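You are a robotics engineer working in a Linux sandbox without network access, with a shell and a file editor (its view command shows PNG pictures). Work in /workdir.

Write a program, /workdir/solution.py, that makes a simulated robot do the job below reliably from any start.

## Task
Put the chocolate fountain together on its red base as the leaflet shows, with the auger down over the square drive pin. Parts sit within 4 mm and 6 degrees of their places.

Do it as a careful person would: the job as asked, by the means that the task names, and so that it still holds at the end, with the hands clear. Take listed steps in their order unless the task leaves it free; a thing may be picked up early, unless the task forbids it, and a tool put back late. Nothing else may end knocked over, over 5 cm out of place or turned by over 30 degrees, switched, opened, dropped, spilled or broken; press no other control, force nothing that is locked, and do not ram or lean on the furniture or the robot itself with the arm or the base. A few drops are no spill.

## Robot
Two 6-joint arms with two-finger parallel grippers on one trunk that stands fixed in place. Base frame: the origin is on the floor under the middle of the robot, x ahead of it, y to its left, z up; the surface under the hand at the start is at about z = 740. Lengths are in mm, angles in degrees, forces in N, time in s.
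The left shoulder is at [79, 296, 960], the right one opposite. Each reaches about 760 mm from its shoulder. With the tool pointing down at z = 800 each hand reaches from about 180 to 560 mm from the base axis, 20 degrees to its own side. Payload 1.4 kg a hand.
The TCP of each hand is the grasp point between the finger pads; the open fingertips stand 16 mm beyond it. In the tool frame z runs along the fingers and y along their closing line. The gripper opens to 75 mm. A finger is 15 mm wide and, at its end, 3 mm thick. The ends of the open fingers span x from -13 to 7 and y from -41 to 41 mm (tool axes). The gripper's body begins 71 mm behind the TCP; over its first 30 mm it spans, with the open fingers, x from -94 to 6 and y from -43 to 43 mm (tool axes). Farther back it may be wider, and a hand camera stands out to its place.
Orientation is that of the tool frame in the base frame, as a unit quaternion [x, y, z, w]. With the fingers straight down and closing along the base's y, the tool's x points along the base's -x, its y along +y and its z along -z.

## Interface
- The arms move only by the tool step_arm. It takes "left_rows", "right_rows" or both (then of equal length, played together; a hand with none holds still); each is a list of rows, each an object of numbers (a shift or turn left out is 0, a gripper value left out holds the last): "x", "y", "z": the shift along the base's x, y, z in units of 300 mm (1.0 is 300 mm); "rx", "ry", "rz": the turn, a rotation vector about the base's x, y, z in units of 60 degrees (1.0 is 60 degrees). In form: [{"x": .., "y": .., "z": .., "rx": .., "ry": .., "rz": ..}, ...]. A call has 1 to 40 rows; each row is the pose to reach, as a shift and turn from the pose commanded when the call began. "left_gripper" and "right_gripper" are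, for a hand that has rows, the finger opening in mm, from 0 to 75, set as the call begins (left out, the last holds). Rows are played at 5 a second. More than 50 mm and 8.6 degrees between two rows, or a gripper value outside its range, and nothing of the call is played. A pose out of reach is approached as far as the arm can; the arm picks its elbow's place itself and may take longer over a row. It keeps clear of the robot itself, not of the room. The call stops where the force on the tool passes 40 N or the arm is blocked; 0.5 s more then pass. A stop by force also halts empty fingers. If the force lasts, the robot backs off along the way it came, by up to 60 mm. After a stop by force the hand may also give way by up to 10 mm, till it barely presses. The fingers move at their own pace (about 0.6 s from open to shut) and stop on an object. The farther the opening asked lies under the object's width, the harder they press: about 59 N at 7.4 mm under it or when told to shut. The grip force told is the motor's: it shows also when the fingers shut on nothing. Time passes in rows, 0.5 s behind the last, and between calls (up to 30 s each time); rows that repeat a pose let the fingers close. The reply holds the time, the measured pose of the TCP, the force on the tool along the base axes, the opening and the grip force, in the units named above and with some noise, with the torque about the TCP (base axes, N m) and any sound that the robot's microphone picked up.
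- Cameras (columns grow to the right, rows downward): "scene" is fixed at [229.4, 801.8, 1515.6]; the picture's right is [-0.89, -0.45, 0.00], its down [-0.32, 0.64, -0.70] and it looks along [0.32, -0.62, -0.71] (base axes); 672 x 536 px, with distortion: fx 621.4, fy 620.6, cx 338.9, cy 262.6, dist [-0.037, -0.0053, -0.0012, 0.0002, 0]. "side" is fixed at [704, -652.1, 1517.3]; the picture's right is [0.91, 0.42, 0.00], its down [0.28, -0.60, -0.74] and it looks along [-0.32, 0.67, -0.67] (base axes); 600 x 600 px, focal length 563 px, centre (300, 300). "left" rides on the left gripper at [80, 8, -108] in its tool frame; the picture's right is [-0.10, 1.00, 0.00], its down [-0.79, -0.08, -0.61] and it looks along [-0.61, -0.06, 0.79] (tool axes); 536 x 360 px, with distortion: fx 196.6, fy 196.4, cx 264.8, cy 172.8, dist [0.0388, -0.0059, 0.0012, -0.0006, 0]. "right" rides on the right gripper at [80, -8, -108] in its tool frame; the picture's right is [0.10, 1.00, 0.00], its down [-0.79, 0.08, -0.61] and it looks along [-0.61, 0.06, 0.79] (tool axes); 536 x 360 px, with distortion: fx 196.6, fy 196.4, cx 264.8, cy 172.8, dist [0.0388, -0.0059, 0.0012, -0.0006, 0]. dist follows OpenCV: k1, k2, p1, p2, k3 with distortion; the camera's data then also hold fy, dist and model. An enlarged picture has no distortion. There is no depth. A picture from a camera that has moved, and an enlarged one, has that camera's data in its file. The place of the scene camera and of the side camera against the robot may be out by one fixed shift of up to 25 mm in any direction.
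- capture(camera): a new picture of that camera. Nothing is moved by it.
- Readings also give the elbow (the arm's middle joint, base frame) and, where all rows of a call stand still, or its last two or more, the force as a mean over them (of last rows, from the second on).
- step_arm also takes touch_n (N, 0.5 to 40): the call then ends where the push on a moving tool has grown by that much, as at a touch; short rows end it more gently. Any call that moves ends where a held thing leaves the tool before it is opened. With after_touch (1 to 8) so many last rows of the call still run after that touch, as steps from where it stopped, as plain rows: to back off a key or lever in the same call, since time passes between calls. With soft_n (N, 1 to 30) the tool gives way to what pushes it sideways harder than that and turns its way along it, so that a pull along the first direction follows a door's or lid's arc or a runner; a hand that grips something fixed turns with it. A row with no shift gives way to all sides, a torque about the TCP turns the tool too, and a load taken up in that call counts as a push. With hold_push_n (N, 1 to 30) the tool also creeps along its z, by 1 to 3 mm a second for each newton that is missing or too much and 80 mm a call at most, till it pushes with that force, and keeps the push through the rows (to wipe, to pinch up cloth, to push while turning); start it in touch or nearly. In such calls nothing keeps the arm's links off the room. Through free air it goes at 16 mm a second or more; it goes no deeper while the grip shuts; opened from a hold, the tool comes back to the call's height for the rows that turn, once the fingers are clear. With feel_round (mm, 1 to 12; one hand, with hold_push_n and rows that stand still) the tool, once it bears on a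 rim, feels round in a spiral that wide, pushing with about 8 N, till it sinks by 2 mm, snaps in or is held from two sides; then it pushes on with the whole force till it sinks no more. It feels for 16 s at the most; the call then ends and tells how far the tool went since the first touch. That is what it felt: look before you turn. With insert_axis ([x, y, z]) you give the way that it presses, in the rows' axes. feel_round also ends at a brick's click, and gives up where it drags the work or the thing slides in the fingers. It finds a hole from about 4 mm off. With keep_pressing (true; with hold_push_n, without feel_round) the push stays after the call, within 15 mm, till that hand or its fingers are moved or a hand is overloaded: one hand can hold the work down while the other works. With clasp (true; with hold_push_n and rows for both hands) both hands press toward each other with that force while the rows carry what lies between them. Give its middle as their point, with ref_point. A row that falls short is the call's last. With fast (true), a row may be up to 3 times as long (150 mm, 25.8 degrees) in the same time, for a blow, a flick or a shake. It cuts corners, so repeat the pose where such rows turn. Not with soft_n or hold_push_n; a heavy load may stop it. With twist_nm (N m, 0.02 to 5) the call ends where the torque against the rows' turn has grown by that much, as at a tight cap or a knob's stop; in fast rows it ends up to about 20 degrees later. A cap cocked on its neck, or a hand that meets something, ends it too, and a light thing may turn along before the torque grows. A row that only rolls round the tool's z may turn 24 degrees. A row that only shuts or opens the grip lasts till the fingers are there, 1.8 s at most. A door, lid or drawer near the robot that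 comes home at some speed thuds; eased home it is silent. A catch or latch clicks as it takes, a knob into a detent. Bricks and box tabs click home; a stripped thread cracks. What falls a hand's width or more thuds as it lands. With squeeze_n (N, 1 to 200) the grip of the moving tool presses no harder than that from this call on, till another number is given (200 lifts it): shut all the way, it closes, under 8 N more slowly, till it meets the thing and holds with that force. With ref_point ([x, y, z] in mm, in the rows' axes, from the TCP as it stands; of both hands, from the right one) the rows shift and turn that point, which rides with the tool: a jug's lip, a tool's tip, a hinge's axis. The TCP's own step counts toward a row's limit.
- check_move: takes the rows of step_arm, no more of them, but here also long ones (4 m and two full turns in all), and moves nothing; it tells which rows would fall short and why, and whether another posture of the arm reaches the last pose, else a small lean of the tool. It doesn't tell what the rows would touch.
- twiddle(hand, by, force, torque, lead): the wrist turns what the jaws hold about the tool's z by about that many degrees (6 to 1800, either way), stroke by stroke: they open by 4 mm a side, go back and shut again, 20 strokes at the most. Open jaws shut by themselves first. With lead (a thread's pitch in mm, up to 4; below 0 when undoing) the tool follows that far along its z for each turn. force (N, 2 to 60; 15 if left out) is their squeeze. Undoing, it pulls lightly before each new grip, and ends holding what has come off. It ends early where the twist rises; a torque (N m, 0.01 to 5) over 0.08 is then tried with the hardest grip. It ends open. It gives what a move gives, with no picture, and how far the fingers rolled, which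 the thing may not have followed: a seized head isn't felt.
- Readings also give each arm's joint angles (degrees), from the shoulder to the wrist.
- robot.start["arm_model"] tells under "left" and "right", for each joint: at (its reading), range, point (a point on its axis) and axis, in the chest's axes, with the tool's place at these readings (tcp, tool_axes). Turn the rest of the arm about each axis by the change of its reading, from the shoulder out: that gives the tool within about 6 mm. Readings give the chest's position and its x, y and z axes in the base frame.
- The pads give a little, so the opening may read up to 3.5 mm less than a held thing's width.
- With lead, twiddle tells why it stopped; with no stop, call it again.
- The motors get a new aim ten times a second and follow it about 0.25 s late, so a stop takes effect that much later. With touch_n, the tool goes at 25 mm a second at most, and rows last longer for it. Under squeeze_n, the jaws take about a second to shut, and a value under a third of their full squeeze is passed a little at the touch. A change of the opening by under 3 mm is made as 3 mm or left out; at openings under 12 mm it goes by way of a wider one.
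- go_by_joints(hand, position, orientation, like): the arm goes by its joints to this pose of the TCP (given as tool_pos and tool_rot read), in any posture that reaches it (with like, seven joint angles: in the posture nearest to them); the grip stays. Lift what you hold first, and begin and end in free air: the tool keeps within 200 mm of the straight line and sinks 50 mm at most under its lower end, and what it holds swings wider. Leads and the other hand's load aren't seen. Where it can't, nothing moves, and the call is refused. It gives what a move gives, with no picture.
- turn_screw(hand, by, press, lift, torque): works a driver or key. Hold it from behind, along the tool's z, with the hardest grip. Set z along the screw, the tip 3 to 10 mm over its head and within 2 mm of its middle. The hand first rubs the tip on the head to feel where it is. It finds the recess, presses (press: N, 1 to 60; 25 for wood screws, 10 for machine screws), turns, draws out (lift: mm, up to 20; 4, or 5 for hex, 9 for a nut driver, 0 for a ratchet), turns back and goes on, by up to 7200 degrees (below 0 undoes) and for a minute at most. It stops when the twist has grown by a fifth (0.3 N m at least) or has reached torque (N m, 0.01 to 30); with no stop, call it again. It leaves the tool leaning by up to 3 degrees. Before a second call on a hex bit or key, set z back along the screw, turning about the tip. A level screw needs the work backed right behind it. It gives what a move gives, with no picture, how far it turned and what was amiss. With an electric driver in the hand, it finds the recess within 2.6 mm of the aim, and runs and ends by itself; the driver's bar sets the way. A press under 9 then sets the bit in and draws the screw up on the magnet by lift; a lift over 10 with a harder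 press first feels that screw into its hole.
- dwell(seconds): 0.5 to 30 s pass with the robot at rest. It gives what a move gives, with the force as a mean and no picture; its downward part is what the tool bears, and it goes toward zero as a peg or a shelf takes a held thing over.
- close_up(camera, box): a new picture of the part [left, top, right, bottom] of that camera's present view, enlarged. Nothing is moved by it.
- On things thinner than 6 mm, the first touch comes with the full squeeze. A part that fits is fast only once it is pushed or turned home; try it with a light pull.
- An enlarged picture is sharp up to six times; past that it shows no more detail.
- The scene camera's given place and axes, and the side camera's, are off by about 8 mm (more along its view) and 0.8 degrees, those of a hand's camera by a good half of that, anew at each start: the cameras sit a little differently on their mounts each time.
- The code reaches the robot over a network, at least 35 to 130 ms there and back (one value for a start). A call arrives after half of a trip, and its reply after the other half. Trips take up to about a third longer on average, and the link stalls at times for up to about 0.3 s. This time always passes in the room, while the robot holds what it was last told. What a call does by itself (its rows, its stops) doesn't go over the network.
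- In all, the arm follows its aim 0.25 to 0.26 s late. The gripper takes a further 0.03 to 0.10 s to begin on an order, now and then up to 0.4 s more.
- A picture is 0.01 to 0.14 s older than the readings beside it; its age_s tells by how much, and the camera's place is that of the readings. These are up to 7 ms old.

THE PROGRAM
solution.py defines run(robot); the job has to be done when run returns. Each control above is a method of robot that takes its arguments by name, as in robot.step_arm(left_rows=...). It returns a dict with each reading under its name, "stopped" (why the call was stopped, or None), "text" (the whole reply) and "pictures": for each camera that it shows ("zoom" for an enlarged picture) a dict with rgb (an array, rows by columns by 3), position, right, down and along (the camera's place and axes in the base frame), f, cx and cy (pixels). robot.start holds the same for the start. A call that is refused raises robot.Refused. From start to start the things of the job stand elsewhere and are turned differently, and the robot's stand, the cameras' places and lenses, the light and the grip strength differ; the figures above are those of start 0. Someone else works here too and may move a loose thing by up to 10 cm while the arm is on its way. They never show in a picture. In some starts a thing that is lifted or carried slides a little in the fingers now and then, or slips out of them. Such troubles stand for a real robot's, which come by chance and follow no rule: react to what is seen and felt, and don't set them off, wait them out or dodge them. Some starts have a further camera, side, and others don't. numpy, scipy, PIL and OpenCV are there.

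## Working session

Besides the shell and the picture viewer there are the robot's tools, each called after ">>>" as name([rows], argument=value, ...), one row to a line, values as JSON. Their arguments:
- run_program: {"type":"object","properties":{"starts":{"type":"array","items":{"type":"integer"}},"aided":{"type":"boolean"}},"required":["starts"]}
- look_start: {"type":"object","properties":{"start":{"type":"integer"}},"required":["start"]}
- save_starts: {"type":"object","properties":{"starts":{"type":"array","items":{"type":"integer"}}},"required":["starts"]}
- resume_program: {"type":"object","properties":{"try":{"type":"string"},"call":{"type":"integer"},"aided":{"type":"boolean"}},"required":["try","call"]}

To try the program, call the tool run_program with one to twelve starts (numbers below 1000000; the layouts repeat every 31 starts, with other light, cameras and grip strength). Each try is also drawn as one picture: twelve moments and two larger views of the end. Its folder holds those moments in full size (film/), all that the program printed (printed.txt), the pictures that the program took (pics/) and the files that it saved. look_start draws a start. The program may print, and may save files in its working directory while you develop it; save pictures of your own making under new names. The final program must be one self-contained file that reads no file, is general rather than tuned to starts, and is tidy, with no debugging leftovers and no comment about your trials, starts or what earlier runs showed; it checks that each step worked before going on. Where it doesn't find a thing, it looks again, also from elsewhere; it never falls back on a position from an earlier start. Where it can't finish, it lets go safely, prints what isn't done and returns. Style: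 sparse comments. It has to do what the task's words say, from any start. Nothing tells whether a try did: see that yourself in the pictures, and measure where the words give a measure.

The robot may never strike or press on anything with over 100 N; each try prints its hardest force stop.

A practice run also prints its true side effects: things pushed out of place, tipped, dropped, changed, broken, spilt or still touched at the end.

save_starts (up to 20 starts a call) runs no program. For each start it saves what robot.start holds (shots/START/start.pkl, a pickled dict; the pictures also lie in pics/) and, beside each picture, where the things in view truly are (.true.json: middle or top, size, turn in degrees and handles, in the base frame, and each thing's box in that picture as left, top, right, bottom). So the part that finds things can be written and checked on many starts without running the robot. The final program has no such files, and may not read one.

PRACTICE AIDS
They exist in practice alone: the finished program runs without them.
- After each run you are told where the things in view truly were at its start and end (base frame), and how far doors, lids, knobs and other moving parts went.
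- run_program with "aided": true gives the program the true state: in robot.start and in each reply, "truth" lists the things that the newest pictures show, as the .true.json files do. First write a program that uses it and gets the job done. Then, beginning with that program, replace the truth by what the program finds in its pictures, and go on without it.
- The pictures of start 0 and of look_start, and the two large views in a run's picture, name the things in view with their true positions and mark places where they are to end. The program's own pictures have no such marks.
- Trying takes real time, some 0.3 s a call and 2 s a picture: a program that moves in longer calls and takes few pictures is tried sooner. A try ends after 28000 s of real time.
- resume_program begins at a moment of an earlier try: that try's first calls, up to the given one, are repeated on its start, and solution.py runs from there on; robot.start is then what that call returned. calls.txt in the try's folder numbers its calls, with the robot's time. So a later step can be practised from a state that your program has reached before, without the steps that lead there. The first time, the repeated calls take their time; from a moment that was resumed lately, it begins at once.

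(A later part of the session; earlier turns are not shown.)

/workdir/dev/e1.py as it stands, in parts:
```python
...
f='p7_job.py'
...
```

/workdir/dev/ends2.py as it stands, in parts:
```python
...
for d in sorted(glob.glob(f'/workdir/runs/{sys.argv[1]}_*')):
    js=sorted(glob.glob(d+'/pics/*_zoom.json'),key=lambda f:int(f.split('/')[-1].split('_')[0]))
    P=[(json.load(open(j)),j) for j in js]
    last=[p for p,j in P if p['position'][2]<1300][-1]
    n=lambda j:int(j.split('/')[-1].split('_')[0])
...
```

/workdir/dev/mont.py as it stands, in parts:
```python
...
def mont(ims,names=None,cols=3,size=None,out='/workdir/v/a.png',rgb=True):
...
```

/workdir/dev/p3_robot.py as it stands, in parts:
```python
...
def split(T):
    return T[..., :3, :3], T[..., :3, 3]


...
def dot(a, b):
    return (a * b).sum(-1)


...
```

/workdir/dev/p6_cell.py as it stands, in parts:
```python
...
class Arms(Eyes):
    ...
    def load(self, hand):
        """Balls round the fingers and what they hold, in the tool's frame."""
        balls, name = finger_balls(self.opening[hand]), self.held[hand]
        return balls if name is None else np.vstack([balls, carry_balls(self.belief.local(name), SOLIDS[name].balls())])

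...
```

View /workdir/v/a.png

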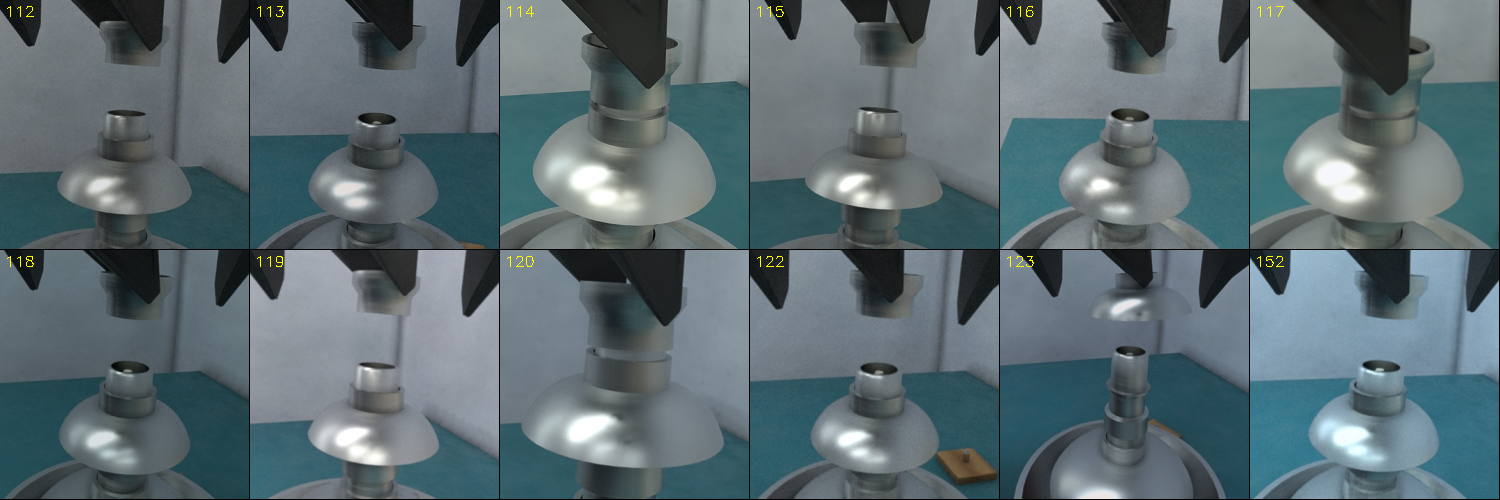

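>>> run_program(starts=[124,125,126,127,128,129,130,5001,77777,123456,424242,999999], aided=false)

```text
start 124: the program ran to its end; ended at 1049 s after 1065 calls; force stops 0; side effects: none; picture: runs/023_start124/film.png
truly, at the start (base frame, mm): fountain base middle [478.0, 195.0, 795.0], turned -37.0 degrees; fountain bowl middle [479.0, 472.0, 760.0], turned -85.0 degrees; fountain auger middle [699.0, 378.0, 825.0], turned -59.0 degrees; long tower tube middle [715.0, 494.0, 792.0], turned 14.0 degrees; large fountain tier middle [493.0, -29.0, 760.0], turned -96.0 degrees; short tower tube middle [658.0, 180.0, 778.0], turned 20.0 degrees; small fountain tier middle [441.0, -266.0, 758.0], turned 158.0 degrees; fountain crown middle [556.0, -201.0, 755.0], turned 166.0 degrees
truly, at the end (base frame, mm): fountain base middle [478.0, 195.0, 795.0], turned -37.0 degrees; fountain bowl middle [478.0, 194.0, 830.0], turned -125.0 degrees; fountain auger middle [477.0, 194.0, 905.0], turned -37.0 degrees; large fountain tier middle [479.0, 193.0, 874.0], turned -76.0 degrees; short tower tube middle [477.0, 192.0, 943.0], turned 91.0 degrees; small fountain tier middle [477.0, 192.0, 947.0], turned -161.0 degrees; fountain crown middle [477.0, 193.0, 984.0], turned -123.0 degrees
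The bowl is no longer where it was.
Setback: something has been moved
The fountain is put together.

start 125: the program ran to its end; ended at 836 s after 832 calls; force stops 0; side effects: none; picture: runs/023_start125/film.png
truly, at the start (base frame, mm): fountain base middle [431.0, 205.0, 795.0], turned -91.0 degrees; fountain bowl middle [481.0, 457.0, 760.0], turned -28.0 degrees; fountain auger middle [715.0, 342.0, 825.0], turned -75.0 degrees; long tower tube middle [751.0, 219.0, 792.0], turned 174.0 degrees; large fountain tier middle [479.0, -52.0, 760.0], turned 68.0 degrees; short tower tube middle [577.0, 274.0, 778.0], turned -24.0 degrees; small fountain tier middle [408.0, -273.0, 758.0], turned -94.0 degrees; fountain crown middle [636.0, -141.0, 755.0], turned -140.0 degrees
truly, at the end (base frame, mm): fountain base middle [431.0, 205.0, 795.0], turned -91.0 degrees; fountain bowl middle [430.0, 205.0, 830.0], turned -62.0 degrees; fountain auger middle [430.0, 205.0, 905.0], turned -91.0 degrees; long tower tube middle [431.0, 205.0, 866.0], turned -176.0 degrees; large fountain tier middle [430.0, 206.0, 874.0], turned 94.0 degrees; short tower tube middle [431.0, 207.0, 943.0], turned -48.0 degrees; small fountain tier middle [430.0, 206.0, 947.0], turned -51.0 degrees; fountain crown middle [430.0, 207.0, 984.0], turned -115.0 degrees
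The fountain is put together.

start 126: the program ran to its end; ended at 748 s after 749 calls; force stops 0; side effects: none; picture: runs/023_start126/film.png
truly, at the start (base frame, mm): fountain base middle [471.0, 259.0, 795.0], turned -87.0 degrees; fountain bowl middle [406.0, 588.0, 760.0], turned 178.0 degrees; fountain auger middle [509.0, 418.0, 825.0], turned -55.0 degrees; long tower tube middle [669.0, 291.0, 792.0], turned 139.0 degrees; large fountain tier middle [368.0, 36.0, 760.0], turned -81.0 degrees; short tower tube middle [373.0, 383.0, 778.0], turned 86.0 degrees; small fountain tier middle [341.0, -147.0, 758.0], turned 80.0 degrees; fountain crown middle [459.0, -127.0, 755.0], turned 48.0 degrees; peg block middle [509.0, 418.0, 755.0], turned -55.0 degrees
truly, at the end (base frame, mm): fountain base middle [471.0, 259.0, 795.0], turned -87.0 degrees; fountain bowl middle [470.0, 259.0, 830.0], turned 128.0 degrees; long tower tube middle [470.0, 258.0, 866.0], turned -170.0 degrees; large fountain tier middle [470.0, 258.0, 874.0], turned -26.0 degrees; short tower tube middle [470.0, 258.0, 943.0], turned 115.0 degrees; small fountain tier middle [469.0, 259.0, 947.0], turned 134.0 degrees; fountain crown middle [469.0, 258.0, 984.0], turned 96.0 degrees; peg block middle [504.0, 420.0, 755.0], turned -55.0 degrees; red plug middle [404.0, -735.0, 747.0], turned -90.0 degrees; red lead middle [297.0, -800.0, 743.0]
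The fountain is put together.

start 127: the program ran to its end; ended at 714 s after 723 calls; force stops 0; side effects: none; picture: runs/023_start127/film.png
truly, at the start (base frame, mm): fountain base middle [412.0, 190.0, 795.0], turned 83.0 degrees; fountain bowl middle [499.0, 432.0, 760.0], turned 24.0 degrees; fountain auger middle [777.0, 267.0, 825.0], turned -111.0 degrees; long tower tube middle [613.0, 210.0, 792.0], turned -161.0 degrees; large fountain tier middle [445.0, -23.0, 760.0], turned -83.0 degrees; short tower tube middle [617.0, -100.0, 778.0], turned -179.0 degrees; small fountain tier middle [527.0, -249.0, 758.0], turned 32.0 degrees; fountain crown middle [607.0, 33.0, 755.0], turned -112.0 degrees
truly, at the end (base frame, mm): fountain base middle [412.0, 190.0, 795.0], turned 83.0 degrees; fountain bowl middle [414.0, 191.0, 830.0], turned -7.0 degrees; fountain auger middle [413.0, 190.0, 905.0], turned -98.0 degrees; large fountain tier middle [414.0, 189.0, 874.0], turned -78.0 degrees; short tower tube middle [414.0, 191.0, 943.0], turned -152.0 degrees; small fountain tier middle [415.0, 191.0, 947.0], turned 87.0 degrees; fountain crown middle [413.0, 191.0, 984.0], turned -138.0 degrees
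The fountain is put together.

start 128: the program ran to its end; ended at 676 s after 707 calls; force stops 0; side effects: none; picture: runs/023_start128/film.png
truly, at the start (base frame, mm): fountain base middle [336.0, 207.0, 795.0], turned -13.0 degrees; fountain bowl middle [351.0, 458.0, 760.0], turned -83.0 degrees; fountain auger middle [491.0, 270.0, 825.0], turned -80.0 degrees; long tower tube middle [519.0, 390.0, 792.0], turned -85.0 degrees; large fountain tier middle [473.0, -166.0, 760.0], turned 91.0 degrees; short tower tube middle [608.0, 343.0, 778.0], turned 52.0 degrees; small fountain tier middle [323.0, -28.0, 758.0], turned 95.0 degrees; fountain crown middle [523.0, 65.0, 755.0], turned -113.0 degrees; peg block middle [491.0, 270.0, 755.0], turned -80.0 degrees
truly, at the end (base frame, mm): fountain base middle [336.0, 207.0, 795.0], turned -13.0 degrees; fountain bowl middle [336.0, 206.0, 830.0], turned -113.0 degrees; fountain auger middle [336.0, 206.0, 905.0], turned -103.0 degrees; large fountain tier middle [336.0, 207.0, 874.0], turned 141.0 degrees; short tower tube middle [335.0, 206.0, 943.0], turned 17.0 degrees; small fountain tier middle [335.0, 206.0, 947.0], turned 99.0 degrees; fountain crown middle [334.0, 206.0, 984.0], turned -88.0 degrees; peg block middle [489.0, 273.0, 755.0], turned -80.0 degrees; red plug middle [404.0, -785.0, 747.0], turned -90.0 degrees
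The fountain is put together.

start 129: the program ran to its end; ended at 719 s after 732 calls; force stops 0; side effects: none; picture: runs/023_start129/film.png
truly, at the start (base frame, mm): fountain base middle [438.0, 184.0, 795.0], turned -13.0 degrees; fountain bowl middle [463.0, 489.0, 760.0], turned 175.0 degrees; fountain auger middle [634.0, 303.0, 825.0], turned -94.0 degrees; long tower tube middle [636.0, 63.0, 792.0], turned -16.0 degrees; large fountain tier middle [403.0, -49.0, 760.0], turned -71.0 degrees; short tower tube middle [545.0, -60.0, 778.0], turned -163.0 degrees; small fountain tier middle [475.0, -305.0, 758.0], turned 45.0 degrees; fountain crown middle [648.0, -124.0, 755.0], turned 118.0 degrees; peg block middle [634.0, 303.0, 755.0], turned -94.0 degrees
truly, at the end (base frame, mm): fountain base middle [438.0, 184.0, 795.0], turned -13.0 degrees; fountain bowl middle [438.0, 183.0, 830.0], turned 135.0 degrees; fountain auger middle [438.0, 183.0, 905.0], turned -103.0 degrees; large fountain tier middle [440.0, 184.0, 874.0], turned -37.0 degrees; short tower tube middle [439.0, 184.0, 943.0], turned -149.0 degrees; small fountain tier middle [439.0, 185.0, 947.0], turned 100.0 degrees; fountain crown middle [439.0, 185.0, 984.0], turned 139.0 degrees
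The fountain is put together.

start 130: the program ran to its end; ended at 828 s after 820 calls; force stops 0; side effects: none; picture: runs/023_start130/film.png
truly, at the start (base frame, mm): fountain base middle [528.0, 156.0, 795.0], turned 71.0 degrees; fountain bowl middle [481.0, 463.0, 760.0], turned -8.0 degrees; fountain auger middle [711.0, 259.0, 825.0], turned -99.0 degrees; long tower tube middle [722.0, 421.0, 792.0], turned -80.0 degrees; large fountain tier middle [471.0, -39.0, 760.0], turned -88.0 degrees; short tower tube middle [501.0, -172.0, 778.0], turned -165.0 degrees; small fountain tier middle [473.0, -306.0, 758.0], turned -152.0 degrees; fountain crown middle [427.0, -170.0, 755.0], turned 176.0 degrees
truly, at the end (base frame, mm): fountain base middle [528.0, 156.0, 795.0], turned 71.0 degrees; fountain bowl middle [529.0, 156.0, 830.0], turned -50.0 degrees; long tower tube middle [530.0, 156.0, 866.0], turned -104.0 degrees; large fountain tier middle [529.0, 156.0, 874.0], turned -79.0 degrees; short tower tube middle [529.0, 156.0, 943.0], turned -144.0 degrees; small fountain tier middle [530.0, 155.0, 947.0], turned -143.0 degrees; fountain crown middle [529.0, 156.0, 984.0], turned -150.0 degrees
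Setback: the small tier slipped out of the right hand
The short tube is no longer where it was.
Setback: something has been moved
The fountain is put together.

start 5001: the program ran to its end; ended at 788 s after 768 calls; force stops 0; side effects: none; picture: runs/023_start5001/film.png
truly, at the start (base frame, mm): fountain base middle [385.0, 191.0, 795.0], turned 12.0 degrees; fountain bowl middle [332.0, 466.0, 760.0], turned 4.0 degrees; fountain auger middle [498.0, 423.0, 825.0], turned -97.0 degrees; long tower tube middle [240.0, 144.0, 792.0], turned -95.0 degrees; large fountain tier middle [254.0, -69.0, 760.0], turned -82.0 degrees; short tower tube middle [509.0, 47.0, 778.0], turned 174.0 degrees; small fountain tier middle [397.0, -259.0, 758.0], turned 25.0 degrees; fountain crown middle [391.0, -34.0, 755.0], turned -47.0 degrees; peg block middle [498.0, 423.0, 755.0], turned -97.0 degrees
truly, at the end (base frame, mm): fountain base middle [385.0, 191.0, 795.0], turned 12.0 degrees; fountain bowl middle [385.0, 190.0, 830.0], turned -75.0 degrees; fountain auger middle [385.0, 190.0, 905.0], turned -169.0 degrees; long tower tube middle [385.0, 190.0, 866.0], turned -126.0 degrees; large fountain tier middle [386.0, 190.0, 874.0], turned -17.0 degrees; short tower tube middle [384.0, 190.0, 943.0], turned 154.0 degrees; small fountain tier middle [385.0, 189.0, 947.0], turned 64.0 degrees; fountain crown middle [384.0, 190.0, 984.0], turned -36.0 degrees; peg block middle [497.0, 423.0, 755.0], turned -96.0 degrees
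The fountain is put together.

start 77777: the program ran to its end; ended at 772 s after 752 calls; force stops 0; side effects: none; picture: runs/023_start77777/film.png
truly, at the start (base frame, mm): fountain base middle [513.0, 212.0, 795.0], turned 137.0 degrees; fountain bowl middle [498.0, 505.0, 760.0], turned 136.0 degrees; fountain auger middle [691.0, 382.0, 825.0], turned -91.0 degrees; long tower tube middle [763.0, 266.0, 792.0], turned -149.0 degrees; large fountain tier middle [429.0, 6.0, 760.0], turned -87.0 degrees; short tower tube middle [581.0, -155.0, 778.0], turned 116.0 degrees; small fountain tier middle [396.0, -151.0, 758.0], turned -95.0 degrees; fountain crown middle [392.0, -270.0, 755.0], turned -32.0 degrees
truly, at the end (base frame, mm): fountain base middle [513.0, 212.0, 795.0], turned 137.0 degrees; fountain bowl middle [514.0, 213.0, 830.0], turned 96.0 degrees; long tower tube middle [515.0, 213.0, 866.0], turned -136.0 degrees; large fountain tier middle [515.0, 213.0, 874.0], turned -54.0 degrees; short tower tube middle [515.0, 213.0, 943.0], turned 147.0 degrees; small fountain tier middle [515.0, 213.0, 947.0], turned -53.0 degrees; fountain crown middle [515.0, 213.0, 984.0], turned 12.0 degrees
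The fountain is put together.

start 123456: the program ran to its end; ended at 837 s after 802 calls; force stops 0; side effects: none; picture: runs/023_start123456/film.png
truly, at the start (base frame, mm): fountain base middle [492.0, 153.0, 795.0], turned -159.0 degrees; fountain bowl middle [381.0, 400.0, 760.0], turned -77.0 degrees; fountain auger middle [630.0, 364.0, 825.0], turned -59.0 degrees; long tower tube middle [633.0, 537.0, 792.0], turned 41.0 degrees; large fountain tier middle [378.0, -63.0, 760.0], turned -86.0 degrees; short tower tube middle [322.0, 150.0, 778.0], turned 76.0 degrees; small fountain tier middle [406.0, -296.0, 758.0], turned 60.0 degrees; fountain crown middle [515.0, -102.0, 755.0], turned 13.0 degrees
truly, at the end (base frame, mm): fountain base middle [492.0, 153.0, 795.0], turned -159.0 degrees; fountain bowl middle [492.0, 154.0, 830.0], turned -107.0 degrees; fountain auger middle [492.0, 155.0, 905.0], turned -70.0 degrees; large fountain tier middle [492.0, 154.0, 874.0], turned -56.0 degrees; short tower tube middle [492.0, 154.0, 943.0], turned 100.0 degrees; small fountain tier middle [492.0, 153.0, 947.0], turned 106.0 degrees; fountain crown middle [491.0, 154.0, 984.0], turned 23.0 degrees
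The fountain is put together.

start 424242: the program ran to its end; ended at 734 s after 697 calls; force stops 0; side effects: none; picture: runs/023_start424242/film.png
truly, at the start (base frame, mm): fountain base middle [396.0, 301.0, 795.0], turned -91.0 degrees; fountain bowl middle [384.0, 513.0, 760.0], turned 173.0 degrees; fountain auger middle [570.0, 444.0, 825.0], turned -102.0 degrees; long tower tube middle [596.0, 357.0, 792.0], turned 68.0 degrees; large fountain tier middle [246.0, 118.0, 760.0], turned 177.0 degrees; short tower tube middle [490.0, -8.0, 778.0], turned 175.0 degrees; small fountain tier middle [316.0, -58.0, 758.0], turned -41.0 degrees; fountain crown middle [399.0, 93.0, 755.0], turned -121.0 degrees; peg block middle [570.0, 444.0, 755.0], turned -102.0 degrees; fountain leaflet middle [679.0, 4.0, 873.0], turned -86.0 degrees
truly, at the end (base frame, mm): fountain base middle [396.0, 301.0, 795.0], turned -91.0 degrees; fountain bowl middle [396.0, 301.0, 830.0], turned 135.0 degrees; fountain auger middle [395.0, 301.0, 905.0], turned -91.0 degrees; large fountain tier middle [396.0, 301.0, 874.0], turned -97.0 degrees; short tower tube middle [395.0, 301.0, 943.0], turned -142.0 degrees; small fountain tier middle [395.0, 301.0, 947.0], turned 19.0 degrees; fountain crown middle [394.0, 302.0, 984.0], turned -90.0 degrees; red plug middle [354.0, -685.0, 747.0], turned -90.0 degrees; red lead middle [247.0, -750.0, 743.0]; peg block middle [568.0, 444.0, 755.0], turned -102.0 degrees; red plug middle [354.0, -815.0, 747.0], turned -90.0 degrees
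The fountain is put together.

start 999999: the program ran to its end; ended at 820 s after 784 calls; force stops 0; side effects: none; picture: runs/023_start999999/film.png
truly, at the start (base frame, mm): fountain base middle [431.0, 205.0, 795.0], turned -91.0 degrees; fountain bowl middle [481.0, 457.0, 760.0], turned -28.0 degrees; fountain auger middle [715.0, 342.0, 825.0], turned -75.0 degrees; long tower tube middle [751.0, 219.0, 792.0], turned 174.0 degrees; large fountain tier middle [479.0, -52.0, 760.0], turned 68.0 degrees; short tower tube middle [577.0, 274.0, 778.0], turned -24.0 degrees; small fountain tier middle [408.0, -273.0, 758.0], turned -94.0 degrees; fountain crown middle [636.0, -141.0, 755.0], turned -140.0 degrees
truly, at the end (base frame, mm): fountain base middle [431.0, 205.0, 795.0], turned -91.0 degrees; fountain bowl middle [430.0, 205.0, 830.0], turned -56.0 degrees; fountain auger middle [430.0, 205.0, 905.0], turned -92.0 degrees; long tower tube middle [430.0, 206.0, 866.0], turned -176.0 degrees; large fountain tier middle [431.0, 206.0, 874.0], turned 102.0 degrees; short tower tube middle [430.0, 206.0, 943.0], turned -35.0 degrees; small fountain tier middle [430.0, 206.0, 947.0], turned -44.0 degrees; fountain crown middle [429.0, 205.0, 984.0], turned -105.0 degrees
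The large tier is no longer where it was.
Setback: something has been moved
The fountain is put together.
```

```bash
cd /workdir/dev; cat > ends3.py <<'EOF'
import sys,glob,json,cv2,numpy as np
from mont import mont
ims=[];names=[]
for a in sys.argv[1:]:
    d=glob.glob(f'/workdir/runs/{a}')[0]
    js=sorted(glob.glob(d+'/pics/*_zoom.json'),key=lambda f:int(f.split('/')[-1].split('_')[0]))
    P=[(json.load(open(j)),j) for j in js]
    last=[p for p,j in P if p['position'][2]<1300][-1]
    same=[j for p,j in P if np.linalg.norm(np.subtract(p['position'],last['position']))<60 and np.dot(p['along'],last['along'])>.97][-11::2]
    for j in same:
        im=cv2.imread(j[:-4]+'png')[::-1,::-1]
        h,w=im.shape[:2]; x=(w-h)//2; ims.append(im[:,x:x+h]); names.append(d.split('start')[1])
mont(ims,names,6,(220,220),rgb=False)
EOF
python3 ends3.py 022_start117 022_start120
```

```text
(no output)
```

View /workdir/v/a.png

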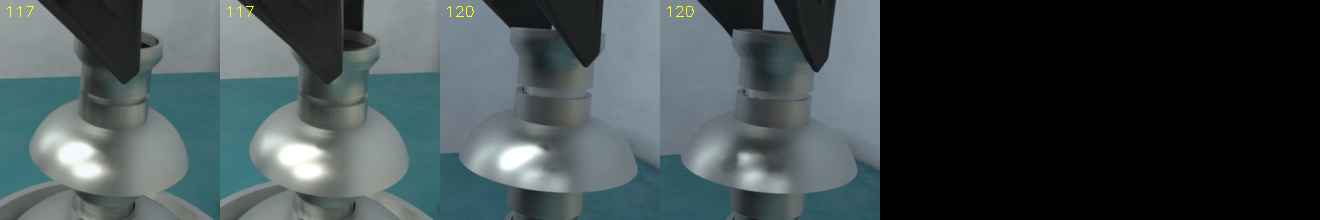

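```bash
cd /workdir/dev; cat > ends3.py <<'EOF'
import sys,glob,json,cv2,numpy as np
from mont import mont
ims=[];names=[]
for a in sys.argv[1:]:
    d=glob.glob(f'/workdir/runs/{a}')[0]
    js=sorted(glob.glob(d+'/pics/*_zoom.json'),key=lambda f:int(f.split('/')[-1].split('_')[0]))
    P=[(json.load(open(j)),j) for j in js]
    last=[p for p,j in P if p['position'][2]<1300][-1]
    same=[j for p,j in P if np.linalg.norm(np.subtract(p['position'],last['position']))<140 and p['position'][2]>930][-14::2]
    for j in (same+same[-1:]*7)[:7]:
        im=cv2.imread(j[:-4]+'png')[::-1,::-1]
        h,w=im.shape[:2]; x=(w-h)//2; ims.append(im[:,x:x+h]); names.append(d.split('start')[1])
mont(ims,names,7,(200,200),rgb=False)
EOF
python3 ends3.py 022_start117 022_start120 023_start126 023_start130 023_start77777; cat ../runs/02[23]_*/printed.txt | sort | uniq -c; grep -l slipped ../runs/02[23]_*/printed.txt | wc -l; grep -l moved ../runs/02[23]_*/printed.txt | wc -l; cmp ../runs/023_start130/solution.py ../solution.py && echo same
```

```text
      7 Setback: something has been moved
      5 Setback: the bowl slipped out of the left hand
      1 Setback: the large tier slipped out of the left hand
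      1 Setback: the small tier slipped out of the right hand
      1 The base is no longer where it was.
      2 The bowl is no longer where it was.
     24 The fountain is put together.
      1 The large tier is no longer where it was.
      2 The short tube is no longer where it was.
      1 The small tier is no longer where it was.
5
7
same
```

View /workdir/v/a.png

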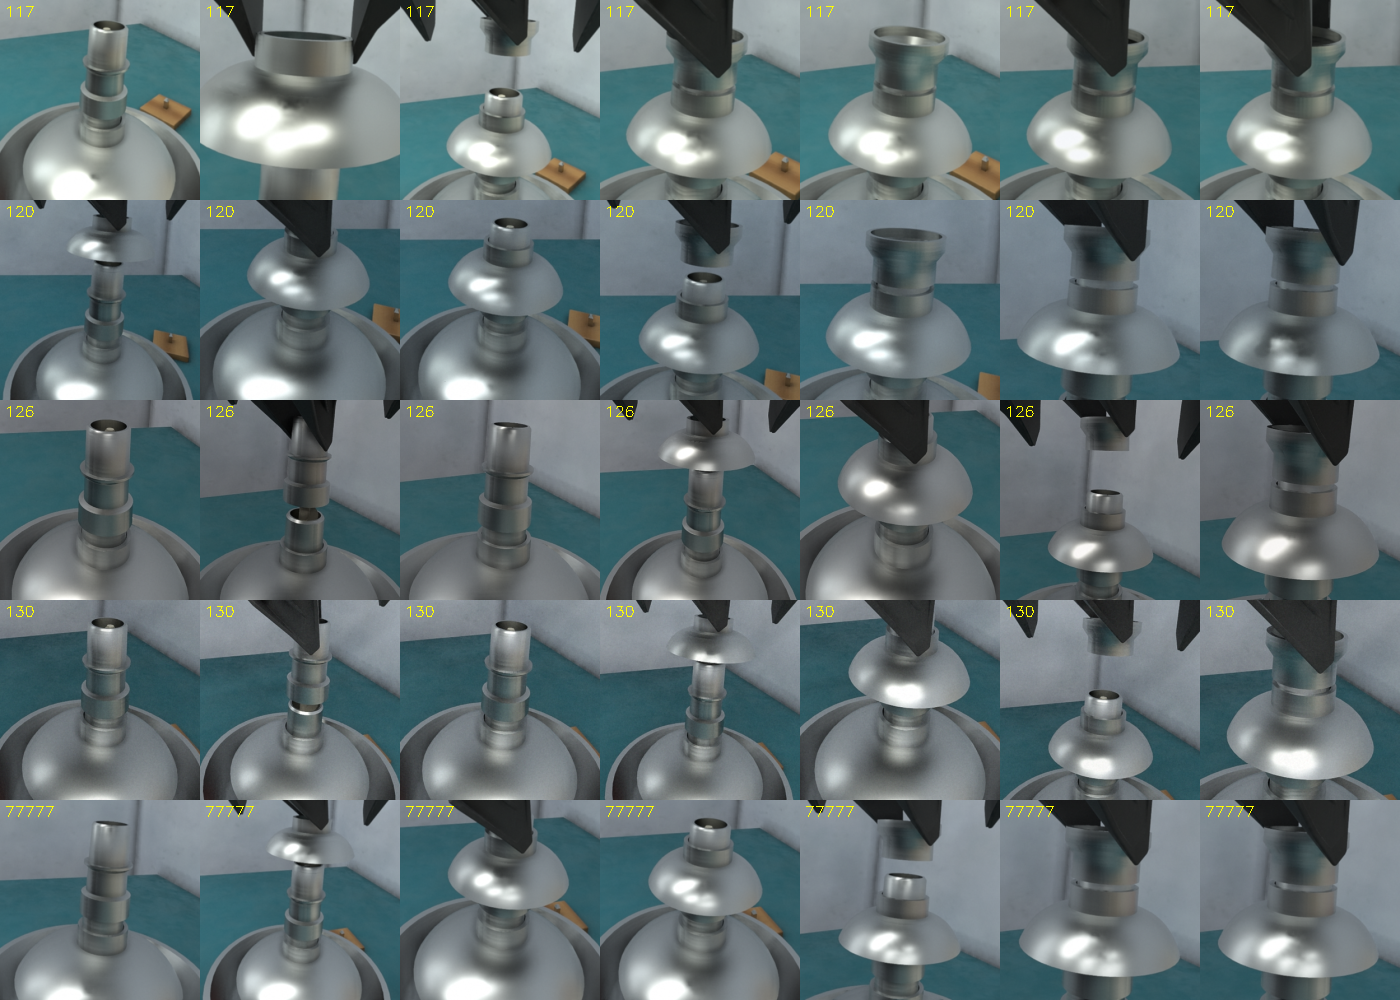

